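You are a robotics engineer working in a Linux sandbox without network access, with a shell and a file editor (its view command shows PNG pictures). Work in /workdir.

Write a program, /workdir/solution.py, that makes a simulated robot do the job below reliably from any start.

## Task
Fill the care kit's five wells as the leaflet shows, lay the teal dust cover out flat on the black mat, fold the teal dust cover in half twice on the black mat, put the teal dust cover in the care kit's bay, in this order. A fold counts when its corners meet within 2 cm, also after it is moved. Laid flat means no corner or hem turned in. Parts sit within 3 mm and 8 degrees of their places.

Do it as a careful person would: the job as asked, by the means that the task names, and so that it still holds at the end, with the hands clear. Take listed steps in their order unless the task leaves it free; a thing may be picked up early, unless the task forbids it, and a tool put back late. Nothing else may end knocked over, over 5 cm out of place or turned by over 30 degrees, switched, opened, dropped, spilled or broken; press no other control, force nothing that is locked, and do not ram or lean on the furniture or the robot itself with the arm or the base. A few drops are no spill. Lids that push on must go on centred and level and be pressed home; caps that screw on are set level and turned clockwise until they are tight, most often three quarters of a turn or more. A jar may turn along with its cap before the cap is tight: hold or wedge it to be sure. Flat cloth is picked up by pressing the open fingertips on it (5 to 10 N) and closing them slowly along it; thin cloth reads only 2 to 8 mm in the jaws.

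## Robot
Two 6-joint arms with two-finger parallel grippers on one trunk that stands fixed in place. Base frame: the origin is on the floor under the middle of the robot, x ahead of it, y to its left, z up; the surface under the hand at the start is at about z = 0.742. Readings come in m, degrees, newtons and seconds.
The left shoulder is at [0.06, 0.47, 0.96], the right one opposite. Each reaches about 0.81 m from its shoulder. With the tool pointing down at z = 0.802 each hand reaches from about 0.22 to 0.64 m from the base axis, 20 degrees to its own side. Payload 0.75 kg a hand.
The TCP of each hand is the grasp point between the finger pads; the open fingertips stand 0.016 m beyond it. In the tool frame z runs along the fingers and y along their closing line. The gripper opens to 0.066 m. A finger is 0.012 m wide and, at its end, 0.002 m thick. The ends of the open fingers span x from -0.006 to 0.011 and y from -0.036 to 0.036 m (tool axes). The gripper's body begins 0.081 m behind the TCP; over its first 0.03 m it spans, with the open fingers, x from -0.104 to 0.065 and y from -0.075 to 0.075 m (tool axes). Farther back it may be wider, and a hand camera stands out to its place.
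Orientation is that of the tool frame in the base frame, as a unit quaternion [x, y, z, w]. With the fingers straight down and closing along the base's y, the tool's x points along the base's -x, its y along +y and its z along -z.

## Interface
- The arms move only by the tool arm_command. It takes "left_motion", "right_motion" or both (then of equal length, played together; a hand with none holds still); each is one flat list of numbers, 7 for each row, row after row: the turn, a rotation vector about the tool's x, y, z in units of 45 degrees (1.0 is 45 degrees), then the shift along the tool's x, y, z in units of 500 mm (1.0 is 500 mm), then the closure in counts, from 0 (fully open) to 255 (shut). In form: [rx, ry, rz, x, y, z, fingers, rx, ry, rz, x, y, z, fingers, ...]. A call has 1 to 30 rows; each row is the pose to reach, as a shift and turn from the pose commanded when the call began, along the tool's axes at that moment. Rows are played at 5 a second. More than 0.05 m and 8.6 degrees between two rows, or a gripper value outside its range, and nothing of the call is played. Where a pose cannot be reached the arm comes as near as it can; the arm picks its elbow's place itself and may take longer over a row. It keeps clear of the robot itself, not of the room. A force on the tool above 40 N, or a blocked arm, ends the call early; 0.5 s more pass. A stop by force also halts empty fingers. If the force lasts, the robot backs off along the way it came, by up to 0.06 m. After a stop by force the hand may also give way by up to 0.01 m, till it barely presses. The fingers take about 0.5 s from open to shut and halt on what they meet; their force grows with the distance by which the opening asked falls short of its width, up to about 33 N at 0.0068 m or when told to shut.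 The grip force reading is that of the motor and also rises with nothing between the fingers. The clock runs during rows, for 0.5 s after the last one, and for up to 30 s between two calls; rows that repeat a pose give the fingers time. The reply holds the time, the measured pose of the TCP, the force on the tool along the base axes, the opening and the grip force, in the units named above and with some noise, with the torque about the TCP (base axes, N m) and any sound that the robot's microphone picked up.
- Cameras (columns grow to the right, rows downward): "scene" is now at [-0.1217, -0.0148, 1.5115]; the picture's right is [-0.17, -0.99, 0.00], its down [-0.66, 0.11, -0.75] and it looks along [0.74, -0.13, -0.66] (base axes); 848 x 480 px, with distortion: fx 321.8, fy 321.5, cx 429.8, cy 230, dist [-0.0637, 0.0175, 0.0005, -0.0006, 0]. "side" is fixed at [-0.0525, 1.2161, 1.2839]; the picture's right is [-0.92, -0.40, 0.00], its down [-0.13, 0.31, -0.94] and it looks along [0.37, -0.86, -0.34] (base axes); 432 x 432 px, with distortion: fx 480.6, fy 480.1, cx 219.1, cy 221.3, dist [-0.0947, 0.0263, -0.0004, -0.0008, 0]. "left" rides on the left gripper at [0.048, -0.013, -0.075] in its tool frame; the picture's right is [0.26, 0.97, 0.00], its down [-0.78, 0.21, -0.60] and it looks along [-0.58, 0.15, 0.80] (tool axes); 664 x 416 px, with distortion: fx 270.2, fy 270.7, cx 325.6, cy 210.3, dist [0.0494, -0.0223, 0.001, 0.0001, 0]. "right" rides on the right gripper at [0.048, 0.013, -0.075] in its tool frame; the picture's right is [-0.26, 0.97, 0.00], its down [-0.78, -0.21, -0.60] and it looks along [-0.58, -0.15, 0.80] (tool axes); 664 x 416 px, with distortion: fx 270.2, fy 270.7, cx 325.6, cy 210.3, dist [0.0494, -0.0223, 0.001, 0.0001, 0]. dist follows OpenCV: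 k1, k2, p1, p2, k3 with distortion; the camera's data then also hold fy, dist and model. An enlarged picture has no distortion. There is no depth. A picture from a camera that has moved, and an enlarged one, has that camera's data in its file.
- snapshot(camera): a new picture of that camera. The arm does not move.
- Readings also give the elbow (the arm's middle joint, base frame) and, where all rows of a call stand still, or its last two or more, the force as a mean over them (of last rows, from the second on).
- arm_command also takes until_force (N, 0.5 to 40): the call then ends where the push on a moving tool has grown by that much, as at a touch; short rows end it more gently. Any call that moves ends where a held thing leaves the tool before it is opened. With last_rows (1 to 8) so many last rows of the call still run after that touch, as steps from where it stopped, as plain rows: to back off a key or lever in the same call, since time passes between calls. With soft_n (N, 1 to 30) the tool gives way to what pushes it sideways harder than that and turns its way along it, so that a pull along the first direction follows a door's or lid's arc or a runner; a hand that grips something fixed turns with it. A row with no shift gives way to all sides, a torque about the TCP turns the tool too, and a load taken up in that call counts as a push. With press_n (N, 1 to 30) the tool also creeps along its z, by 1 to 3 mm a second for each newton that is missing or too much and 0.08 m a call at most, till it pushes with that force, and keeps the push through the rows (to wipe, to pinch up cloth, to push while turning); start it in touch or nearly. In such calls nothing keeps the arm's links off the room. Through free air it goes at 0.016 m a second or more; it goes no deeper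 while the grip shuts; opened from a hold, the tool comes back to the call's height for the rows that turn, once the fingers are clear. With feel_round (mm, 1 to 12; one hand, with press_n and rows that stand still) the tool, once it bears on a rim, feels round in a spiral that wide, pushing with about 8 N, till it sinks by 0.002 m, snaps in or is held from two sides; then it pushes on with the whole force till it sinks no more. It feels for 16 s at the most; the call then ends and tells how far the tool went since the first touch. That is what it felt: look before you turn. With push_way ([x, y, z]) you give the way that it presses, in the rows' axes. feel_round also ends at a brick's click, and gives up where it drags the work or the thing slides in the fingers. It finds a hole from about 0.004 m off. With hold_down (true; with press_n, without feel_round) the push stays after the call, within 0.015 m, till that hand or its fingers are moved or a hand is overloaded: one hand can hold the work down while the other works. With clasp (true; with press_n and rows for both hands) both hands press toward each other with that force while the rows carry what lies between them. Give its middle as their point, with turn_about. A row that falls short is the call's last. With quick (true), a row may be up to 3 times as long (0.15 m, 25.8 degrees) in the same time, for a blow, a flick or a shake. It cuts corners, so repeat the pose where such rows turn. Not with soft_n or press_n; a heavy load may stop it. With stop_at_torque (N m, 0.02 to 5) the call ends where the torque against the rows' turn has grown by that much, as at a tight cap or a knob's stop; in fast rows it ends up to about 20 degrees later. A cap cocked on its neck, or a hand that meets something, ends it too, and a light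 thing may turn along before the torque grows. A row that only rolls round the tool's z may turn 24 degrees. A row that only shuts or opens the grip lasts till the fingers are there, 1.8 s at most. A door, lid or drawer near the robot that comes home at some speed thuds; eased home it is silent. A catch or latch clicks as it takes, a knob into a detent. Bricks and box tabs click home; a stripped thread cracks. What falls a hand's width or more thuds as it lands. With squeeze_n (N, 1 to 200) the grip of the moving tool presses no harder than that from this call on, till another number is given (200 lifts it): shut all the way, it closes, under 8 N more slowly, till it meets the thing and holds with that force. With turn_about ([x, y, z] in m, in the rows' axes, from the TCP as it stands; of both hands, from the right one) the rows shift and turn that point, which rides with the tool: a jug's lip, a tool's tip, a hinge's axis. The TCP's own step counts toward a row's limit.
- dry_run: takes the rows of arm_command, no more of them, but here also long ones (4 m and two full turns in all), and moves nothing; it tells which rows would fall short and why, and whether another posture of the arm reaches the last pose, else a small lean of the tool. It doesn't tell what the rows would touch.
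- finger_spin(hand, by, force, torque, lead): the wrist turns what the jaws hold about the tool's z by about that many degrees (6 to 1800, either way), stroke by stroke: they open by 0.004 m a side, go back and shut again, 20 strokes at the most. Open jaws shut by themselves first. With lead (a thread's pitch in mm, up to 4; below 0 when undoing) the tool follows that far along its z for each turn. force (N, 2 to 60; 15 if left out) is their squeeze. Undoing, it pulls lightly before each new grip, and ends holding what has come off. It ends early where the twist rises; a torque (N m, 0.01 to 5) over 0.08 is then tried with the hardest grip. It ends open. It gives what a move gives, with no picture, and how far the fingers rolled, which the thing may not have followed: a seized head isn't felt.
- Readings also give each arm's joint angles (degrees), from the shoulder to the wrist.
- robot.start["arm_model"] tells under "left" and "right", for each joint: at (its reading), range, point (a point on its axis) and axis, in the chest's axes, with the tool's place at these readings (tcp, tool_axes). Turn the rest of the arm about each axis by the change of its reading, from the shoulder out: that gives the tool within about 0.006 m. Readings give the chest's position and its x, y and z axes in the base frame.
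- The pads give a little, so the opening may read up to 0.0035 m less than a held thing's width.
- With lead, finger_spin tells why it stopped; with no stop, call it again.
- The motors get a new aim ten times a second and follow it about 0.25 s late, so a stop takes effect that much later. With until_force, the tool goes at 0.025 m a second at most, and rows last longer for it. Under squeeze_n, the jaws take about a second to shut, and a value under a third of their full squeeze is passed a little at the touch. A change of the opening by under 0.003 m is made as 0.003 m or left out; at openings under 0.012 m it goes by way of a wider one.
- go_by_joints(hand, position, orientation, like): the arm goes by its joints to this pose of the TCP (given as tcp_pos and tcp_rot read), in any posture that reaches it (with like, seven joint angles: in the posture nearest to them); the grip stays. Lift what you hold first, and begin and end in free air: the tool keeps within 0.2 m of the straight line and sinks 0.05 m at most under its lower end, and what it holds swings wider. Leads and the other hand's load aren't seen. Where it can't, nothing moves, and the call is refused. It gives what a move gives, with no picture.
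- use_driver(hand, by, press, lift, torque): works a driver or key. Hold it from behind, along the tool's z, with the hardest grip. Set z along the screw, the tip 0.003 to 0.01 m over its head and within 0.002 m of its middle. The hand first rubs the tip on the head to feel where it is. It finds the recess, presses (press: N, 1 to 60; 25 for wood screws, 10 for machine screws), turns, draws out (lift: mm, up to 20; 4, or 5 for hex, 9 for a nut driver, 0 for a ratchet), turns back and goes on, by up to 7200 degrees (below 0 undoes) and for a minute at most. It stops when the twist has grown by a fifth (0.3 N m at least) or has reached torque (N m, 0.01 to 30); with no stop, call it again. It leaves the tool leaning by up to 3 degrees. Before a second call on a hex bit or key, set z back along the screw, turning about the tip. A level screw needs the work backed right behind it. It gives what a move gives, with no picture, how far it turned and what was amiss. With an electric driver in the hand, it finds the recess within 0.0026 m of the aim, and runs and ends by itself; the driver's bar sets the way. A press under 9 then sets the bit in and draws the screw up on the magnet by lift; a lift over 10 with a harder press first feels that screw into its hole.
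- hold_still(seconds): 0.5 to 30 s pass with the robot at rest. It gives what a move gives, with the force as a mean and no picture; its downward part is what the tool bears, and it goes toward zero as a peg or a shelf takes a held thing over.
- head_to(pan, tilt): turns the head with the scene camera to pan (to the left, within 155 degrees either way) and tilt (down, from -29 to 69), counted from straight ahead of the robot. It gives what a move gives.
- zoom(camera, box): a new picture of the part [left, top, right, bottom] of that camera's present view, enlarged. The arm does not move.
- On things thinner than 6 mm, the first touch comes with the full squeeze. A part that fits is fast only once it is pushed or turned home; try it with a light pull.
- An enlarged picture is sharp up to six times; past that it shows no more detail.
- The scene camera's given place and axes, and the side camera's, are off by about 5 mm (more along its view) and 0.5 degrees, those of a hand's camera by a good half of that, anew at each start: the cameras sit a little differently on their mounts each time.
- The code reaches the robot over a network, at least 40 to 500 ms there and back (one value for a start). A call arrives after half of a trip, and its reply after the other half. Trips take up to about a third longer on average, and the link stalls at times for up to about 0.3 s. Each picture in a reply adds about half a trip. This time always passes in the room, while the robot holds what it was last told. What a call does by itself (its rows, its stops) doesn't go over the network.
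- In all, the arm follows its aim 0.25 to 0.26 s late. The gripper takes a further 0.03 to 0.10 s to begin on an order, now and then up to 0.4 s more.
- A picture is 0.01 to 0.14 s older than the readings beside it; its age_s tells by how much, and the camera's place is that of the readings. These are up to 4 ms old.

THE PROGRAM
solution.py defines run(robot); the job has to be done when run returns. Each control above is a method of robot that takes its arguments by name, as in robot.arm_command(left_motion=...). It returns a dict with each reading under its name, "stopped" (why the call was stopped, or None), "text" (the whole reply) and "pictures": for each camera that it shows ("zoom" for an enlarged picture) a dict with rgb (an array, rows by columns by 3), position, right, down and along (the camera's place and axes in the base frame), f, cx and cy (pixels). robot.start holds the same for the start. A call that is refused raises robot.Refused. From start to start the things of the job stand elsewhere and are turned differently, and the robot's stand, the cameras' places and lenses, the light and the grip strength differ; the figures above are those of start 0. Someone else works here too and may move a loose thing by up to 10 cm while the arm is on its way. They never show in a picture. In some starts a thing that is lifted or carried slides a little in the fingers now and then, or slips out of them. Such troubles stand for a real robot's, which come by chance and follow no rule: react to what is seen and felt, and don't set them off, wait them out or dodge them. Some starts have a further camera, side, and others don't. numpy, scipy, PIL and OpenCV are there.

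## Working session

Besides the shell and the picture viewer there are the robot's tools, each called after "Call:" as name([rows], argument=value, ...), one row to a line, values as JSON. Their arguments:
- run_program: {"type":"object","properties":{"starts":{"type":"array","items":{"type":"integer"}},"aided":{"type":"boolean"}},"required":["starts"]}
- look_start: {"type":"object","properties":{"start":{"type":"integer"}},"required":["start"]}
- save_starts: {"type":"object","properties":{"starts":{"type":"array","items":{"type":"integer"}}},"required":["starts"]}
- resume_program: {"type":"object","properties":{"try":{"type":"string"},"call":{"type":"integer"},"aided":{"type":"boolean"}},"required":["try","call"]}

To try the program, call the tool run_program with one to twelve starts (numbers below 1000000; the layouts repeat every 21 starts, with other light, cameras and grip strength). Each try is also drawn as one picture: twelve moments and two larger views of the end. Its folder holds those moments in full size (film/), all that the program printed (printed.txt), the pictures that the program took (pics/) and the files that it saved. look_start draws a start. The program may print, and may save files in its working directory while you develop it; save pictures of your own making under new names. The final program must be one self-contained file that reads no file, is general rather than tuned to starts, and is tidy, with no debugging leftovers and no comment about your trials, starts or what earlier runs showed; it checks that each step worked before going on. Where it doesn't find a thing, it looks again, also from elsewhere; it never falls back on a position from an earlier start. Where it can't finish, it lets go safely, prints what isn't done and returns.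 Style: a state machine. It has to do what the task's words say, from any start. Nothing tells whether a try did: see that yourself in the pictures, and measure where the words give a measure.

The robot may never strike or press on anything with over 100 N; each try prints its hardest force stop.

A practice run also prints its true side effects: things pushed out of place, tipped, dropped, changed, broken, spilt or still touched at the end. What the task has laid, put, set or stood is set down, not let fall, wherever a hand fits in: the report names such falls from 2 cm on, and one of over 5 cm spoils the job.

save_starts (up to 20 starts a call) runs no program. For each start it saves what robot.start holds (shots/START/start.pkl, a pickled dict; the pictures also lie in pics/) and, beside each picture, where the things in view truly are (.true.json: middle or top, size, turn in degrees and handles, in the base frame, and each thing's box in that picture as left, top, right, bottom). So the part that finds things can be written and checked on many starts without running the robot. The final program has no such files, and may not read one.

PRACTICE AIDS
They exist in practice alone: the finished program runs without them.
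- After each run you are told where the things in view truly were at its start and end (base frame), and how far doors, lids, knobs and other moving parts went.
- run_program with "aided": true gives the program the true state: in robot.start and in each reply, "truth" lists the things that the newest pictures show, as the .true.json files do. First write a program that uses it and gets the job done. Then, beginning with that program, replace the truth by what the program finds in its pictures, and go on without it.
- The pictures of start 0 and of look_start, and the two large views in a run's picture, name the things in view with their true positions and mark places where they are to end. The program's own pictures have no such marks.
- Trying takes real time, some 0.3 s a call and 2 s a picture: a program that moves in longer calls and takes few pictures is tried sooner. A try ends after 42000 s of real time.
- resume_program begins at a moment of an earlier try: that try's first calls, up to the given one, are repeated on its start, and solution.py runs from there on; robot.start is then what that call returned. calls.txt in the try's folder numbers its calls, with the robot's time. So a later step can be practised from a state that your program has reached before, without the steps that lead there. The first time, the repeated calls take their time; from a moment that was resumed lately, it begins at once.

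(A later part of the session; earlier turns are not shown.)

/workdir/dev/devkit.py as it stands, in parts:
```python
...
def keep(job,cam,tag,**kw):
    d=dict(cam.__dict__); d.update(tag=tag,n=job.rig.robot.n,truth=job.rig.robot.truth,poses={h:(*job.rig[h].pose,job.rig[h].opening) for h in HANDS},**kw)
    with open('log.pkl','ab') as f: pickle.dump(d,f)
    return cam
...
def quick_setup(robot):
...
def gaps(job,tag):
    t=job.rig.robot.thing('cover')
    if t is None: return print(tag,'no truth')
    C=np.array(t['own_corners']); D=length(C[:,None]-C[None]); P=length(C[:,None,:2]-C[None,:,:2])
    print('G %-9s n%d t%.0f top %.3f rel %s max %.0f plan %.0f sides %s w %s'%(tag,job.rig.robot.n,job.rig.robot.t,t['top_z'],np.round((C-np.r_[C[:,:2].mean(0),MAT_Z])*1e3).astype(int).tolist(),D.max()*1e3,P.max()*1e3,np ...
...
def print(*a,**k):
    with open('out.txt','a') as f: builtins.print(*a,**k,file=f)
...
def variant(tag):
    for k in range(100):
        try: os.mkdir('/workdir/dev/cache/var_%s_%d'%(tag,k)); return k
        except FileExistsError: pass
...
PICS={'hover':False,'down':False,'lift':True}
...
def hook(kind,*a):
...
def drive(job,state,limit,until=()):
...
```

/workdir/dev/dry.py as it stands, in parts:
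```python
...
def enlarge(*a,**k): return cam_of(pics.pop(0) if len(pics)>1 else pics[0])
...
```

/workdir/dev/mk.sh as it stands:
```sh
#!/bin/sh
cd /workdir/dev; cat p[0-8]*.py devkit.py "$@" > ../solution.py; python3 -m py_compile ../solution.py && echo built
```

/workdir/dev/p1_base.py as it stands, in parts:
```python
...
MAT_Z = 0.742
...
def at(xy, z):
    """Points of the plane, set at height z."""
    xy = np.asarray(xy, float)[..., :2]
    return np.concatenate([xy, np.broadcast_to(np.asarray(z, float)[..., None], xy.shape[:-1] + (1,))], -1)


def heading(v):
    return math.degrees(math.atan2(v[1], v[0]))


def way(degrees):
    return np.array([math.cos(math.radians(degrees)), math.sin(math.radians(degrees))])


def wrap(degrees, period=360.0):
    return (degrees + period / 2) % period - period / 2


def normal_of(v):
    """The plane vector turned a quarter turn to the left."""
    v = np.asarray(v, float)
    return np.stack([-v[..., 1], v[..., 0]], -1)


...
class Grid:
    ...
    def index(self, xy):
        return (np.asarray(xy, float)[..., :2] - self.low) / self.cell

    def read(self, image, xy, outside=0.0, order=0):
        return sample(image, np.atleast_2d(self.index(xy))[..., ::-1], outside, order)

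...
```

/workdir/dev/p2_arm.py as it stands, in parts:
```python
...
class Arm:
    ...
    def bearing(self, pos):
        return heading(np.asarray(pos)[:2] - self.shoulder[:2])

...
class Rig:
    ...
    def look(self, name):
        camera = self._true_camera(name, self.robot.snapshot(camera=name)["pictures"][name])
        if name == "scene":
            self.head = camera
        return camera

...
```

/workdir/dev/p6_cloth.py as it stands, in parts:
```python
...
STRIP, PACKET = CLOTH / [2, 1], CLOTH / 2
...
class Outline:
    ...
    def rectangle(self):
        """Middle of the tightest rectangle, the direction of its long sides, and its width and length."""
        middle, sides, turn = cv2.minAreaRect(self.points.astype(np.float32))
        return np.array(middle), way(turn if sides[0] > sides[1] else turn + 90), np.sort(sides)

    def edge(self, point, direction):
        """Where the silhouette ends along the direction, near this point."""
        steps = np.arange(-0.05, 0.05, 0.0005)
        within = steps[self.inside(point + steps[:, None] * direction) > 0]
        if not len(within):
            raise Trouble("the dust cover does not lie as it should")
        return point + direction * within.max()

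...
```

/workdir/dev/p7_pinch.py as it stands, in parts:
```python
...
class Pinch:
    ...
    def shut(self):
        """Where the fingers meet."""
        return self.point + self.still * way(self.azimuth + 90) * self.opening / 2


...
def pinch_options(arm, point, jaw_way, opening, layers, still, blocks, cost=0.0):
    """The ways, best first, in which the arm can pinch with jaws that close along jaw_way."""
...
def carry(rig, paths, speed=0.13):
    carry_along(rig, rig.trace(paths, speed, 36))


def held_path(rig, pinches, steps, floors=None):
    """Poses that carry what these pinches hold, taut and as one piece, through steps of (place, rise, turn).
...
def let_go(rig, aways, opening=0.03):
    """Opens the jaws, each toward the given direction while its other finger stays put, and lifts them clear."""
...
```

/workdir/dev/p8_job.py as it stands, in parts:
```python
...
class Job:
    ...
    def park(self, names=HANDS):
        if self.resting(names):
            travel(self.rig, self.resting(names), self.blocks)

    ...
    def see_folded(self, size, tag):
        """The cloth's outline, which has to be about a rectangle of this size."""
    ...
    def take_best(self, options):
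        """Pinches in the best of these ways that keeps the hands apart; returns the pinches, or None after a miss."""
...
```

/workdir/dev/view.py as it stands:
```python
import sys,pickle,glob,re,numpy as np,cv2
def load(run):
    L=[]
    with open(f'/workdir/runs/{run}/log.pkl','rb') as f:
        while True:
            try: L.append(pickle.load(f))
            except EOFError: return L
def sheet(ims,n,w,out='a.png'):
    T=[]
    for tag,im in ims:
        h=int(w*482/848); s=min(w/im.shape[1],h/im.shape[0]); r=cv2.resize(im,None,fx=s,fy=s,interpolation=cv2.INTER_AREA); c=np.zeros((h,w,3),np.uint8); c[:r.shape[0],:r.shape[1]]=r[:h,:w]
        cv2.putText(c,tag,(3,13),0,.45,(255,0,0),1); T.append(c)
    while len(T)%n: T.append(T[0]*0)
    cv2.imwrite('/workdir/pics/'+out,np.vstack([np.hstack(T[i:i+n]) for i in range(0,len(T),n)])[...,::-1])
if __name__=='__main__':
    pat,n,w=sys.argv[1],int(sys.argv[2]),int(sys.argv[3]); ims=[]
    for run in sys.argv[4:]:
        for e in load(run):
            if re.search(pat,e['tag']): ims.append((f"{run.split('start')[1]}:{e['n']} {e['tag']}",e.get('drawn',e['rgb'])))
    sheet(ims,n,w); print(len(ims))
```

Call:
resume_program(try="072_start11", call=80, aided=true)

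```text
start 11: the program ran to its end; ended at 218 s after 16 calls; force stops 0; side effects: none; picture: runs/073_start11/film.png
truly, at the start (base frame, m): small grease tub middle [0.707, 0.328, 0.764], turned -119.0 degrees; oil dropper bottle middle [0.485, 0.231, 0.789], turned -80.0 degrees; spare tap tube middle [0.289, 0.318, 0.784], turned -93.0 degrees; push grease gun middle [0.511, 0.304, 0.789], turned 8.0 degrees; fuse vial middle [0.359, 0.369, 0.768], turned -63.0 degrees; teal dust cover middle [0.508, -0.102, 0.765], its own corners [[0.541, -0.051, 0.743], [0.619, -0.117, 0.745], [0.497, -0.064, 0.794], [0.35, -0.084, 0.743]], 20% lying open; black mat top [0.48, -0.08, 0.742], turned -90.0 degrees; care kit's bay top [0.515, -0.475, 0.744], turned -90.0 degrees
truly, at the end (base frame, m): small grease tub middle [0.707, 0.328, 0.764], turned -119.0 degrees; oil dropper bottle middle [0.485, 0.231, 0.789], turned -80.0 degrees; spare tap tube middle [0.289, 0.318, 0.784], turned -93.0 degrees; push grease gun middle [0.511, 0.304, 0.789], turned 8.0 degrees; fuse vial middle [0.359, 0.369, 0.768], turned -63.0 degrees; teal dust cover middle [0.533, -0.472, 0.75], its own corners [[0.45, -0.532, 0.745], [0.436, -0.492, 0.745], [0.419, -0.558, 0.745], [0.42, -0.546, 0.747]], 27% lying open; black mat top [0.48, -0.08, 0.742], turned -90.0 degrees; care kit's bay top [0.515, -0.475, 0.744], turned -90.0 degrees; care kit case middle [0.482, -0.475, 0.757], turned -90.0 degrees
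```

Call:
resume_program(try="072_start11", call=80, aided=true)

```text
start 11: the program ran to its end; ended at 178 s after 2 calls; force stops 0; side effects: none; picture: runs/074_start11/film.png
truly, at the start (base frame, m): small grease tub middle [0.707, 0.328, 0.764], turned -119.0 degrees; oil dropper bottle middle [0.485, 0.231, 0.789], turned -80.0 degrees; spare tap tube middle [0.289, 0.318, 0.784], turned -93.0 degrees; push grease gun middle [0.511, 0.304, 0.789], turned 8.0 degrees; fuse vial middle [0.359, 0.369, 0.768], turned -63.0 degrees; teal dust cover middle [0.508, -0.102, 0.765], its own corners [[0.541, -0.051, 0.743], [0.619, -0.117, 0.745], [0.497, -0.064, 0.794], [0.35, -0.084, 0.743]], 20% lying open; black mat top [0.48, -0.08, 0.742], turned -90.0 degrees; care kit's bay top [0.515, -0.475, 0.744], turned -90.0 degrees
truly, at the end (base frame, m): small grease tub middle [0.707, 0.328, 0.764], turned -119.0 degrees; oil dropper bottle middle [0.485, 0.231, 0.789], turned -80.0 degrees; spare tap tube middle [0.289, 0.318, 0.784], turned -93.0 degrees; push grease gun middle [0.511, 0.304, 0.789], turned 8.0 degrees; fuse vial middle [0.359, 0.369, 0.768], turned -63.0 degrees; teal dust cover middle [0.483, -0.092, 0.747], its own corners [[0.56, -0.185, 0.752], [0.559, -0.188, 0.749], [0.553, -0.198, 0.744], [0.558, -0.185, 0.747]], 26% lying open; black mat top [0.48, -0.08, 0.742], turned -90.0 degrees; care kit's bay top [0.515, -0.475, 0.744], turned -90.0 degrees; care kit case middle [0.482, -0.475, 0.757], turned -90.0 degrees
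```

Call:
resume_program(try="072_start11", call=80, aided=true)

```text
start 11: the program ran to its end; ended at 215 s after 16 calls; force stops 0; side effects: none; picture: runs/075_start11/film.png
truly, at the start (base frame, m): small grease tub middle [0.707, 0.328, 0.764], turned -119.0 degrees; oil dropper bottle middle [0.485, 0.231, 0.789], turned -80.0 degrees; spare tap tube middle [0.289, 0.318, 0.784], turned -93.0 degrees; push grease gun middle [0.511, 0.304, 0.789], turned 8.0 degrees; fuse vial middle [0.359, 0.369, 0.768], turned -63.0 degrees; teal dust cover middle [0.508, -0.102, 0.765], its own corners [[0.541, -0.051, 0.743], [0.619, -0.117, 0.745], [0.497, -0.064, 0.794], [0.35, -0.084, 0.743]], 20% lying open; black mat top [0.48, -0.08, 0.742], turned -90.0 degrees; care kit's bay top [0.515, -0.475, 0.744], turned -90.0 degrees
truly, at the end (base frame, m): small grease tub middle [0.707, 0.328, 0.764], turned -119.0 degrees; oil dropper bottle middle [0.485, 0.231, 0.789], turned -80.0 degrees; spare tap tube middle [0.289, 0.318, 0.784], turned -93.0 degrees; push grease gun middle [0.511, 0.304, 0.789], turned 8.0 degrees; fuse vial middle [0.359, 0.369, 0.768], turned -63.0 degrees; teal dust cover middle [0.498, -0.477, 0.753], its own corners [[0.593, -0.553, 0.766], [0.594, -0.535, 0.745], [0.578, -0.559, 0.751], [0.571, -0.546, 0.748]], 25% lying open; black mat top [0.48, -0.08, 0.742], turned -90.0 degrees; care kit's bay top [0.515, -0.475, 0.744], turned -90.0 degrees; care kit case middle [0.482, -0.475, 0.757], turned -90.0 degrees
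```

```bash
cd /workdir/dev; for r in 073 074 075; do grep -E "^G|MODE|stopped|reply|TROUBLE|SLIP|PINCH|Error" ../runs/$r*/out.txt | cut -c1-200; done; python3 view.py 'scooped|bay' 4 480 073_start11 074_start11 075_start11
```

```text
MODE B
G packet    n84 t174 top 0.775 rel [[2, 4, 10], [1, 1, 7], [-5, -9, 2], [0, 4, 5]] max 17 plan 15 sides [ 4 13 14  5] w [40.3, 15.5]
  PINCH right cost 0.09 [ 0.4069 -0.0694] w 0.056 az 73 tilt 0 (4, 0) -1
G scooped   n89 t194 top 0.810 rel [[2, 4, 9], [1, 1, 7], [-5, -9, 3], [0, 4, 5]] max 16 plan 15 sides [ 4 12 14  4] w [40.3, 3.1]
G hung      n91 t198 top 1.006 rel [[31, 1, 64], [11, 20, 38], [-21, -17, 43], [-21, -3, 46]] max 59 plan 55 sides [38 49 14 55] w [40.3, 3.1]
G over      n92 t202 top 0.969 rel [[45, 13, 31], [15, 22, 3], [-31, -25, 19], [-30, -9, 21]] max 86 plan 85 sides [42 68 16 79] w [40.3, 3.1]
G laid      n94 t208 top 0.795 rel [[19, 0, 3], [5, 40, 3], [-12, -26, 3], [-12, -12, 6]] max 68 plan 68 sides [42 68 14 33] w [40.3, 3.1]
G bay       n98 t217 top 0.779 rel [[19, 0, 3], [5, 40, 3], [-12, -26, 3], [-11, -14, 5]] max 68 plan 68 sides [42 68 12 33] w [40.3, 25.1]
MODE A
G packet    n85 t174 top 0.775 rel [[2, 4, 10], [1, 1, 7], [-5, -9, 2], [0, 4, 5]] max 17 plan 15 sides [ 4 13 14  5] w [40.3, 15.5]
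TROUBLE the hands cannot pinch the dust cover where it lies
MODE C
G packet    n87 t174 top 0.775 rel [[2, 4, 10], [1, 1, 7], [-5, -9, 2], [0, 4, 5]] max 17 plan 15 sides [ 4 13 14  5] w [40.3, 15.5]
  PINCH right cost 0.09 [ 0.4071 -0.0696] w 0.056 az 73 tilt 0 (4, 0) -1
G scooped   n92 t191 top 0.812 rel [[2, 3, 9], [1, 1, 7], [-5, -9, 2], [0, 4, 5]] max 16 plan 14 sides [ 3 13 14  5] w [40.3, 2.9]
G hung      n94 t195 top 1.005 rel [[17, -10, 58], [15, 4, 33], [-13, -6, 44], [-19, 13, 46]] max 44 plan 43 sides [29 31 19 44] w [40.3, 2.9]
G over      n95 t200 top 0.971 rel [[20, -11, 28], [17, 0, 3], [-16, -5, 19], [-20, 14, 19]] max 48 plan 47 sides [27 37 19 48] w [40.3, 2.9]
G laid      n97 t206 top 0.780 rel [[8, -5, 24], [10, 13, 3], [-6, -11, 9], [-13, 2, 6]] max 29 plan 29 sides [28 29 15 29] w [40.3, 2.9]
G bay       n101 t215 top 0.778 rel [[9, -5, 24], [10, 13, 3], [-6, -11, 9], [-13, 2, 6]] max 29 plan 29 sides [28 29 15 29] w [40.3, 25.1]
4
```

View /workdir/pics/a.png

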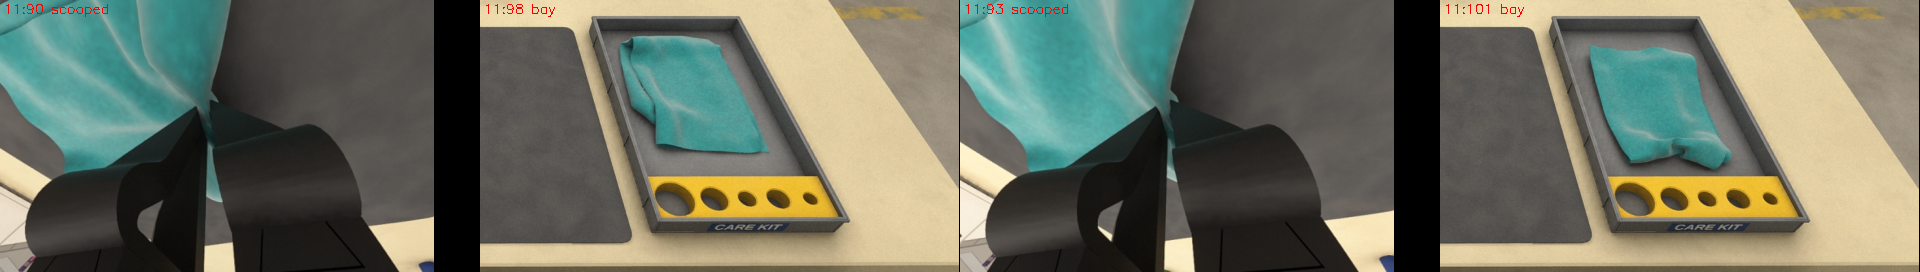

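```bash
cd /workdir/dev; cat > exp37.py <<'E'
def scoop(self,opening):
    rig, cloth = self.rig, self.see_folded(PACKET, "packet")
    middle, out, sides = cloth.rectangle()
    out = -out * np.sign(out[0])
    near = middle + out * (sides[1] / 2 - 0.04)
    near = np.mean([cloth.edge(near + side * sides[0] / 2, side) for side in (normal_of(out), -normal_of(out))], 0)
    spot = cloth.edge(near + 0.03 * out, out)
    jaw=max(heading(out)%360,rig['right'].bearing(spot)+127)
    options = pinch_options(rig["right"], spot - way(jaw) * (opening / 2 - 0.008), jaw, opening, (4, 0), -1, self.blocks)
    pinches = self.take_best({"right": (plan for plan in options if wrap(plan.azimuth)<0)})
    gaps(self,'scooped'); keep(self,rig.look('right'),'scooped'); return pinches,out,jaw
def stow(self):
    rig=self.rig; pinches,out,jaw=scoop(self,MODE[1])
    if pinches is None: return 'stow'
    start,(x,y)=pinches['right'].shut(),self.kit.bay
    def go(steps,tag,v=.09): carry(rig,held_path(rig,pinches,steps),v); gaps(self,tag)
    turn=270-jaw; x-=.015; sweep=270-heading(out)%360
    if MODE[0]=='pivot':
        tail=start-.11*out
        go([(start+.01*out,.07,0),(start,.12,0)]+[(tail+.11*way(heading(out)+sweep*k),.125,turn*k) for k in(.33,.66,1)],'turned')
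    else:
        p=start+.04*out; steps=[(p,.05,0)]
        for k in(.25,.5,.75,1): p=p+.035*way(heading(out)+sweep*(k*1.2+.2)); steps.append((p,.05+.05*k,turn*k))
        go(steps,'turned')
    keep(self,rig.enlarge(at([[.3,y-.1],[.3,y+.5],[.65,y-.1],[.65,y+.5]],MAT_Z)),'turned')
    go([([x,y+.17],.12,turn)],'rim')
    go([([x,y+a],z,turn) for a,z in((.03,.125),(-.02,.12),(-.06,.105),(-.085,.085))],'dragged')
    go([([x,y+a],z,turn) for a,z in((-.075,.05),(-.068,.008))],'laid')
    let_go(rig,{'right':np.zeros(2)},.025); self.park(); hook('bay',self)
Job.stow=stow
def run(robot):
    global JOB,MODE
    spy,job,rig=quick_setup(robot); JOB=job; PICS.clear(); rig.look('scene'); MODE=[('pivot',.056),('trail',.056),('pivot',.04)][variant('stow37b')%3]; print('MODE',MODE)
    drive(job,'stow',spy.t+100,('recover','inspect'))
E
./mk.sh exp37.py
```

```text
built
```

Call:
resume_program(try="072_start11", call=80, aided=true)

```text
start 11: the program ran to its end; ended at 213 s after 17 calls; force stops 0; side effects: none; picture: runs/076_start11/film.png
truly, at the start (base frame, m): small grease tub middle [0.707, 0.328, 0.764], turned -119.0 degrees; oil dropper bottle middle [0.485, 0.231, 0.789], turned -80.0 degrees; spare tap tube middle [0.289, 0.318, 0.784], turned -93.0 degrees; push grease gun middle [0.511, 0.304, 0.789], turned 8.0 degrees; fuse vial middle [0.359, 0.369, 0.768], turned -63.0 degrees; teal dust cover middle [0.508, -0.102, 0.765], its own corners [[0.541, -0.051, 0.743], [0.619, -0.117, 0.745], [0.497, -0.064, 0.794], [0.35, -0.084, 0.743]], 20% lying open; black mat top [0.48, -0.08, 0.742], turned -90.0 degrees; care kit's bay top [0.515, -0.475, 0.744], turned -90.0 degrees
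truly, at the end (base frame, m): small grease tub middle [0.707, 0.328, 0.764], turned -119.0 degrees; oil dropper bottle middle [0.485, 0.231, 0.789], turned -80.0 degrees; spare tap tube middle [0.289, 0.318, 0.784], turned -93.0 degrees; push grease gun middle [0.511, 0.304, 0.789], turned 8.0 degrees; fuse vial middle [0.359, 0.369, 0.768], turned -63.0 degrees; teal dust cover middle [0.501, -0.507, 0.756], its own corners [[0.603, -0.437, 0.745], [0.575, -0.408, 0.76], [0.528, -0.425, 0.746], [0.516, -0.423, 0.745]], 20% lying open; black mat top [0.48, -0.08, 0.742], turned -90.0 degrees; care kit's bay top [0.515, -0.475, 0.744], turned -90.0 degrees; care kit case middle [0.482, -0.475, 0.757], turned -90.0 degrees
```

Call:
resume_program(try="072_start11", call=80, aided=true)

```text
start 11: the program ran to its end; ended at 211 s after 17 calls; force stops 0; side effects: none; picture: runs/077_start11/film.png
truly, at the start (base frame, m): small grease tub middle [0.707, 0.328, 0.764], turned -119.0 degrees; oil dropper bottle middle [0.485, 0.231, 0.789], turned -80.0 degrees; spare tap tube middle [0.289, 0.318, 0.784], turned -93.0 degrees; push grease gun middle [0.511, 0.304, 0.789], turned 8.0 degrees; fuse vial middle [0.359, 0.369, 0.768], turned -63.0 degrees; teal dust cover middle [0.508, -0.102, 0.765], its own corners [[0.541, -0.051, 0.743], [0.619, -0.117, 0.745], [0.497, -0.064, 0.794], [0.35, -0.084, 0.743]], 20% lying open; black mat top [0.48, -0.08, 0.742], turned -90.0 degrees; care kit's bay top [0.515, -0.475, 0.744], turned -90.0 degrees
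truly, at the end (base frame, m): small grease tub middle [0.707, 0.328, 0.764], turned -119.0 degrees; oil dropper bottle middle [0.485, 0.231, 0.789], turned -80.0 degrees; spare tap tube middle [0.289, 0.318, 0.784], turned -93.0 degrees; push grease gun middle [0.511, 0.304, 0.789], turned 8.0 degrees; fuse vial middle [0.359, 0.369, 0.768], turned -63.0 degrees; teal dust cover middle [0.509, -0.511, 0.754], its own corners [[0.608, -0.456, 0.745], [0.594, -0.43, 0.746], [0.603, -0.444, 0.747], [0.59, -0.441, 0.746]], 20% lying open; black mat top [0.48, -0.08, 0.742], turned -90.0 degrees; care kit's bay top [0.515, -0.475, 0.744], turned -90.0 degrees; care kit case middle [0.482, -0.475, 0.757], turned -90.0 degrees
```

Call:
resume_program(try="072_start11", call=80, aided=true)

```text
start 11: the program ran to its end; ended at 210 s after 17 calls; force stops 0; side effects: none; picture: runs/078_start11/film.png
truly, at the start (base frame, m): small grease tub middle [0.707, 0.328, 0.764], turned -119.0 degrees; oil dropper bottle middle [0.485, 0.231, 0.789], turned -80.0 degrees; spare tap tube middle [0.289, 0.318, 0.784], turned -93.0 degrees; push grease gun middle [0.511, 0.304, 0.789], turned 8.0 degrees; fuse vial middle [0.359, 0.369, 0.768], turned -63.0 degrees; teal dust cover middle [0.508, -0.102, 0.765], its own corners [[0.541, -0.051, 0.743], [0.619, -0.117, 0.745], [0.497, -0.064, 0.794], [0.35, -0.084, 0.743]], 20% lying open; black mat top [0.48, -0.08, 0.742], turned -90.0 degrees; care kit's bay top [0.515, -0.475, 0.744], turned -90.0 degrees
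truly, at the end (base frame, m): small grease tub middle [0.707, 0.328, 0.764], turned -119.0 degrees; oil dropper bottle middle [0.485, 0.231, 0.789], turned -80.0 degrees; spare tap tube middle [0.289, 0.318, 0.784], turned -93.0 degrees; push grease gun middle [0.511, 0.304, 0.789], turned 8.0 degrees; fuse vial middle [0.359, 0.369, 0.768], turned -63.0 degrees; teal dust cover middle [0.489, -0.504, 0.752], its own corners [[0.572, -0.431, 0.746], [0.551, -0.401, 0.749], [0.563, -0.409, 0.75], [0.56, -0.417, 0.748]], 21% lying open; black mat top [0.48, -0.08, 0.742], turned -90.0 degrees; care kit's bay top [0.515, -0.475, 0.744], turned -90.0 degrees; care kit case middle [0.482, -0.475, 0.757], turned -90.0 degrees
```

```bash
cd /workdir/dev; for r in 076 077 078; do grep -E "^G|MODE|stopped|reply|TROUBLE|SLIP|PINCH|Error" ../runs/$r*/out.txt | cut -c1-200; done; python3 view.py 'scooped|turned|bay' 3 600 076_start11 077_start11 078_start11
```

```text
MODE ('pivot', 0.056)
G packet    n88 t174 top 0.775 rel [[2, 4, 10], [1, 1, 7], [-5, -9, 2], [0, 4, 5]] max 17 plan 15 sides [ 4 13 14  5] w [40.3, 15.5]
  PINCH right cost 3.12 [ 0.4079 -0.0645] w 0.056 az 268 tilt 0 (0, 4) 1
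G scooped   n93 t194 top 0.808 rel [[2, 4, 9], [1, 1, 7], [-5, -9, 2], [0, 4, 5]] max 16 plan 15 sides [ 4 13 14  4] w [40.3, 3.2]
G turned    n95 t199 top 0.896 rel [[15, -6, 1], [0, 4, 1], [-8, -7, 1], [-9, 9, 1]] max 28 plan 28 sides [17 13 15 28] w [40.3, 2.9]
G rim       n97 t201 top 0.890 rel [[20, -6, 1], [8, -7, 1], [-7, -1, 1], [-20, 13, 1]] max 44 plan 44 sides [12 16 19 44] w [40.3, 2.9]
G dragged   n98 t205 top 0.857 rel [[45, -21, 3], [22, 12, 19], [-28, 4, 4], [-40, 6, 3]] max 89 plan 89 sides [43 53 12 89] w [40.3, 2.9]
G laid      n99 t207 top 0.789 rel [[47, -15, 3], [20, 15, 18], [-28, -1, 4], [-40, 1, 3]] max 88 plan 88 sides [42 52 12 88] w [40.3, 2.9]
G bay       n103 t212 top 0.800 rel [[47, -14, 3], [19, 15, 18], [-27, -2, 4], [-39, 0, 3]] max 88 plan 88 sides [43 52 12 88] w [40.3, 25.1]
MODE ('trail', 0.056)
G packet    n89 t174 top 0.775 rel [[2, 4, 10], [1, 1, 7], [-5, -9, 2], [0, 4, 5]] max 17 plan 15 sides [ 4 13 14  5] w [40.3, 15.5]
  PINCH right cost 3.12 [ 0.4079 -0.0645] w 0.056 az 268 tilt 0 (0, 4) 1
G scooped   n94 t192 top 0.805 rel [[2, 3, 9], [1, 1, 7], [-5, -9, 2], [0, 4, 5]] max 16 plan 14 sides [ 3 13 14  5] w [40.3, 3.5]
G turned    n96 t196 top 0.868 rel [[-2, 3, 9], [0, 3, 6], [4, -8, 1], [-2, 2, 3]] max 15 plan 13 sides [ 4 13 12  6] w [40.3, 3.4]
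G rim       n98 t199 top 0.889 rel [[4, -3, 8], [-5, 4, 5], [6, -2, 1], [-6, 1, 2]] max 13 plan 12 sides [11 13 12 12] w [40.3, 3.4]
G dragged   n99 t203 top 0.854 rel [[8, -16, 5], [-5, 14, 4], [4, -1, 5], [-9, 3, 4]] max 32 plan 32 sides [32 17 13 25] w [40.3, 3.4]
G laid      n100 t205 top 0.795 rel [[9, -13, 3], [-5, 13, 3], [4, -1, 5], [-8, 2, 4]] max 30 plan 30 sides [30 17 12 23] w [40.3, 3.4]
G bay       n104 t211 top 0.789 rel [[9, -13, 3], [-5, 13, 4], [4, -1, 5], [-9, 2, 4]] max 30 plan 30 sides [30 17 13 23] w [40.3, 25.3]
MODE ('pivot', 0.04)
G packet    n89 t174 top 0.775 rel [[2, 4, 10], [1, 1, 7], [-5, -9, 2], [0, 4, 5]] max 17 plan 15 sides [ 4 13 14  5] w [40.3, 15.5]
  PINCH right cost 3.15 [ 0.4    -0.0642] w 0.040 az 268 tilt 0 (0, 4) 1
G scooped   n94 t192 top 0.799 rel [[0, 4, 11], [2, 1, 8], [-4, -9, 3], [1, 4, 5]] max 16 plan 14 sides [ 5 13 14  6] w [40.3, 7.8]
G turned    n96 t197 top 0.888 rel [[-1, 0, 8], [5, 6, 4], [0, -9, 2], [-5, 3, 1]] max 16 plan 16 sides [ 9 16 13  9] w [40.3, 8.4]
G rim       n98 t199 top 0.882 rel [[8, -9, 7], [0, 9, 13], [3, -5, 1], [-9, 5, 2]] max 22 plan 21 sides [20 18 15 22] w [40.3, 8.4]
G dragged   n99 t203 top 0.849 rel [[10, -16, 4], [-11, 14, 7], [2, 6, 8], [-2, -2, 5]] max 37 plan 37 sides [37 15  9 18] w [40.3, 8.4]
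G laid      n100 t204 top 0.793 rel [[10, -17, 4], [-11, 14, 7], [2, 5, 8], [-2, -3, 5]] max 38 plan 37 sides [38 16  9 18] w [40.3, 8.4]
G bay       n104 t210 top 0.788 rel [[10, -16, 4], [-10, 14, 7], [1, 6, 8], [-1, -2, 6]] max 37 plan 37 sides [37 14  9 19] w [40.3, 25.3]
9
```

View /workdir/pics/a.png

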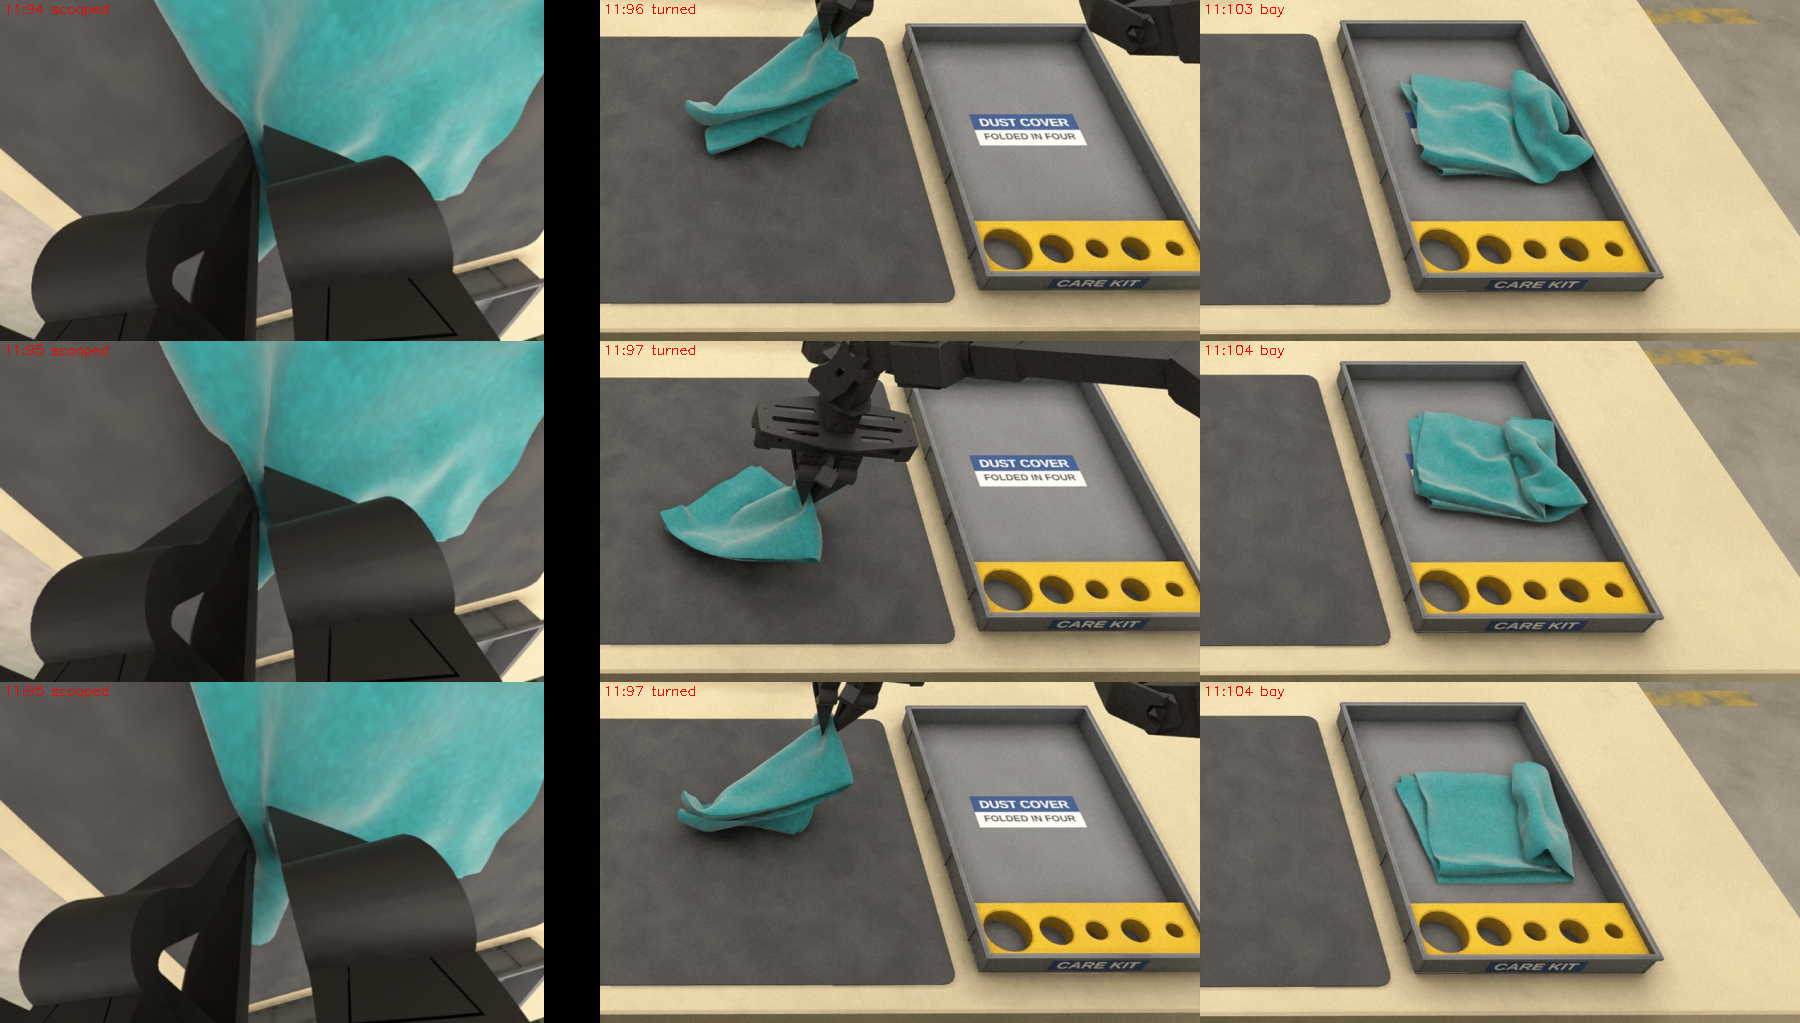

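```bash
cd /workdir/dev; python3 - <<'E'
s=open('exp37.py').read()
a=s.index("    if MODE[0]=='pivot'"); b=s.index("    let_go(")
s=s[:a]+'''    H=MODE[0]; p=start+.04*out; steps=[(p,.03,0)]
    for k in(.25,.5,.75,1): p=p+.035*way(heading(out)+sweep*(k*1.1+.2)); steps.append((p,.03+(H-.03)*k,turn*k))
    go(steps,'turned')
    go([([x,y+.17],H,turn)],'rim')
    keep(self,rig.enlarge(at([[.3,y-.1],[.3,y+.5],[.65,y-.1],[.65,y+.5]],MAT_Z)),'turned')
    go([([x,y+.04],H,turn)],'half')
    go([([x,y+a],z,turn) for a,z in((-.03,H),(-.06,.045),(-.076,.025),(-.08,.008))],'laid')
'''+s[b:]
s=s.replace("[('pivot',.056),('trail',.056),('pivot',.04)][variant('stow37b')%3]","[(.06,.04),(.085,.04),(.06,.034)][variant('stow37c')%3]")
open('exp37.py','w').write(s)
E
./mk.sh exp37.py
```

```text
built
```

Call:
resume_program(try="072_start11", call=80, aided=true)

```text
start 11: the program ran to its end; ended at 211 s after 17 calls; force stops 0; side effects: none; picture: runs/079_start11/film.png
truly, at the start (base frame, m): small grease tub middle [0.707, 0.328, 0.764], turned -119.0 degrees; oil dropper bottle middle [0.485, 0.231, 0.789], turned -80.0 degrees; spare tap tube middle [0.289, 0.318, 0.784], turned -93.0 degrees; push grease gun middle [0.511, 0.304, 0.789], turned 8.0 degrees; fuse vial middle [0.359, 0.369, 0.768], turned -63.0 degrees; teal dust cover middle [0.508, -0.102, 0.765], its own corners [[0.541, -0.051, 0.743], [0.619, -0.117, 0.745], [0.497, -0.064, 0.794], [0.35, -0.084, 0.743]], 20% lying open; black mat top [0.48, -0.08, 0.742], turned -90.0 degrees; care kit's bay top [0.515, -0.475, 0.744], turned -90.0 degrees
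truly, at the end (base frame, m): small grease tub middle [0.707, 0.328, 0.764], turned -119.0 degrees; oil dropper bottle middle [0.485, 0.231, 0.789], turned -80.0 degrees; spare tap tube middle [0.289, 0.318, 0.784], turned -93.0 degrees; push grease gun middle [0.511, 0.304, 0.789], turned 8.0 degrees; fuse vial middle [0.359, 0.369, 0.768], turned -63.0 degrees; teal dust cover middle [0.493, -0.465, 0.748], its own corners [[0.57, -0.374, 0.753], [0.553, -0.36, 0.771], [0.568, -0.36, 0.76], [0.563, -0.362, 0.757]], 25% lying open; black mat top [0.48, -0.08, 0.742], turned -90.0 degrees; care kit's bay top [0.515, -0.475, 0.744], turned -90.0 degrees; care kit case middle [0.482, -0.475, 0.757], turned -90.0 degrees
```

Call:
resume_program(try="072_start11", call=80, aided=true)

```text
start 11: the program ran to its end; ended at 211 s after 17 calls; force stops 0; side effects: none; picture: runs/080_start11/film.png
truly, at the start (base frame, m): small grease tub middle [0.707, 0.328, 0.764], turned -119.0 degrees; oil dropper bottle middle [0.485, 0.231, 0.789], turned -80.0 degrees; spare tap tube middle [0.289, 0.318, 0.784], turned -93.0 degrees; push grease gun middle [0.511, 0.304, 0.789], turned 8.0 degrees; fuse vial middle [0.359, 0.369, 0.768], turned -63.0 degrees; teal dust cover middle [0.508, -0.102, 0.765], its own corners [[0.541, -0.051, 0.743], [0.619, -0.117, 0.745], [0.497, -0.064, 0.794], [0.35, -0.084, 0.743]], 20% lying open; black mat top [0.48, -0.08, 0.742], turned -90.0 degrees; care kit's bay top [0.515, -0.475, 0.744], turned -90.0 degrees
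truly, at the end (base frame, m): small grease tub middle [0.707, 0.328, 0.764], turned -119.0 degrees; oil dropper bottle middle [0.485, 0.231, 0.789], turned -80.0 degrees; spare tap tube middle [0.289, 0.318, 0.784], turned -93.0 degrees; push grease gun middle [0.511, 0.304, 0.789], turned 8.0 degrees; fuse vial middle [0.359, 0.369, 0.768], turned -63.0 degrees; teal dust cover middle [0.491, -0.47, 0.748], its own corners [[0.562, -0.376, 0.752], [0.551, -0.36, 0.763], [0.567, -0.362, 0.749], [0.559, -0.363, 0.748]], 26% lying open; black mat top [0.48, -0.08, 0.742], turned -90.0 degrees; care kit's bay top [0.515, -0.475, 0.744], turned -90.0 degrees; care kit case middle [0.482, -0.475, 0.757], turned -90.0 degrees
```

Call:
resume_program(try="072_start11", call=80, aided=true)

```text
start 11: the program ran to its end; ended at 210 s after 17 calls; force stops 0; side effects: none; picture: runs/081_start11/film.png
truly, at the start (base frame, m): small grease tub middle [0.707, 0.328, 0.764], turned -119.0 degrees; oil dropper bottle middle [0.485, 0.231, 0.789], turned -80.0 degrees; spare tap tube middle [0.289, 0.318, 0.784], turned -93.0 degrees; push grease gun middle [0.511, 0.304, 0.789], turned 8.0 degrees; fuse vial middle [0.359, 0.369, 0.768], turned -63.0 degrees; teal dust cover middle [0.508, -0.102, 0.765], its own corners [[0.541, -0.051, 0.743], [0.619, -0.117, 0.745], [0.497, -0.064, 0.794], [0.35, -0.084, 0.743]], 20% lying open; black mat top [0.48, -0.08, 0.742], turned -90.0 degrees; care kit's bay top [0.515, -0.475, 0.744], turned -90.0 degrees
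truly, at the end (base frame, m): small grease tub middle [0.707, 0.328, 0.764], turned -119.0 degrees; oil dropper bottle middle [0.485, 0.231, 0.789], turned -80.0 degrees; spare tap tube middle [0.289, 0.318, 0.784], turned -93.0 degrees; push grease gun middle [0.511, 0.304, 0.789], turned 8.0 degrees; fuse vial middle [0.359, 0.369, 0.768], turned -63.0 degrees; teal dust cover middle [0.501, -0.472, 0.748], its own corners [[0.576, -0.378, 0.755], [0.573, -0.363, 0.75], [0.588, -0.374, 0.749], [0.578, -0.372, 0.749]], 26% lying open; black mat top [0.48, -0.08, 0.742], turned -90.0 degrees; care kit's bay top [0.515, -0.475, 0.744], turned -90.0 degrees; care kit case middle [0.482, -0.475, 0.757], turned -90.0 degrees
```

```bash
cd /workdir/dev; for r in 079 080 081; do grep -E "^G|MODE|stopped|reply|TROUBLE|SLIP|Error" ../runs/$r*/out.txt | grep -v "G packet" | cut -c1-170; done; python3 view.py 'turned|bay' 2 600 079_start11 080_start11 081_start11
```

```text
MODE (0.06, 0.04)
G scooped   n94 t193 top 0.798 rel [[1, 4, 11], [2, 1, 8], [-4, -9, 3], [1, 4, 5]] max 16 plan 14 sides [ 4 13 14  6] w [40.3, 8.3]
G turned    n96 t197 top 0.823 rel [[-9, -1, 11], [3, 7, 5], [5, -8, 3], [0, 2, 3]] max 18 plan 16 sides [16 15 11 12] w [40.3, 9.0]
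G rim       n97 t200 top 0.824 rel [[3, -5, 4], [-8, 12, 3], [7, -6, 1], [-3, -3, 1]] max 24 plan 23 sides [20 24 10  7] w [40.3, 9.0]
G half      n99 t202 top 0.824 rel [[6, -12, 7], [-9, 9, 8], [7, 1, 6], [-4, 2, 6]] max 26 plan 26 sides [26 18 11 17] w [40.3, 9.0]
G laid      n100 t205 top 0.772 rel [[7, -9, 11], [-10, 4, 29], [5, 4, 18], [0, 2, 15]] max 28 plan 21 sides [28 19  6 14] w [40.3, 9.0]
G bay       n104 t210 top 0.771 rel [[7, -10, 11], [-10, 4, 29], [5, 4, 18], [0, 2, 15]] max 28 plan 22 sides [28 19  6 14] w [40.3, 24.9]
MODE (0.085, 0.04)
G scooped   n94 t191 top 0.800 rel [[0, 4, 12], [2, 1, 8], [-4, -9, 3], [1, 4, 5]] max 16 plan 14 sides [ 5 13 14  7] w [40.3, 7.8]
G turned    n96 t196 top 0.850 rel [[-9, -2, 12], [2, 7, 5], [6, -8, 2], [0, 3, 3]] max 19 plan 16 sides [15 15 12 13] w [40.3, 8.4]
G rim       n97 t199 top 0.849 rel [[-1, -8, 13], [-6, 5, 7], [10, 3, 4], [-1, 0, 4]] max 18 plan 16 sides [15 16 11 12] w [40.3, 8.4]
G half      n99 t201 top 0.848 rel [[0, -10, 11], [-5, 7, 7], [9, 2, 4], [-2, 1, 4]] max 18 plan 18 sides [18 15 11 13] w [40.3, 8.4]
G laid      n100 t204 top 0.775 rel [[2, -11, 10], [-9, 5, 21], [7, 3, 7], [-1, 2, 6]] max 22 plan 19 sides [22 21  8 14] w [40.3, 8.4]
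G bay       n104 t210 top 0.775 rel [[2, -11, 10], [-9, 5, 21], [7, 3, 7], [-1, 2, 6]] max 22 plan 19 sides [22 21  8 14] w [40.3, 25.3]
MODE (0.06, 0.034)
G scooped   n94 t192 top 0.801 rel [[-1, 5, 11], [4, 2, 7], [-4, -10, 5], [1, 2, 5]] max 16 plan 15 sides [ 7 15 13  7] w [40.3, 3.1]
G turned    n96 t196 top 0.827 rel [[-5, 2, 11], [0, 5, 6], [5, -8, 4], [0, 0, 4]] max 16 plan 14 sides [ 8 14  9  9] w [40.3, 2.9]
G rim       n97 t199 top 0.827 rel [[-5, -2, 11], [-6, 4, 6], [10, 0, 4], [0, -2, 4]] max 17 plan 16 sides [ 8 17 10  9] w [40.3, 2.9]
G half      n99 t202 top 0.825 rel [[-4, -4, 13], [-5, 6, 6], [9, -2, 6], [-1, -1, 4]] max 16 plan 16 sides [12 16 10 10] w [40.3, 2.9]
G laid      n100 t204 top 0.775 rel [[-3, -6, 13], [-6, 9, 8], [9, -2, 7], [-1, 0, 7]] max 19 plan 19 sides [16 19 10  9] w [40.3, 2.9]
G bay       n104 t210 top 0.775 rel [[-3, -6, 13], [-6, 9, 8], [9, -2, 7], [-1, 0, 7]] max 19 plan 19 sides [16 19 10  9] w [40.3, 25.1]
6
```

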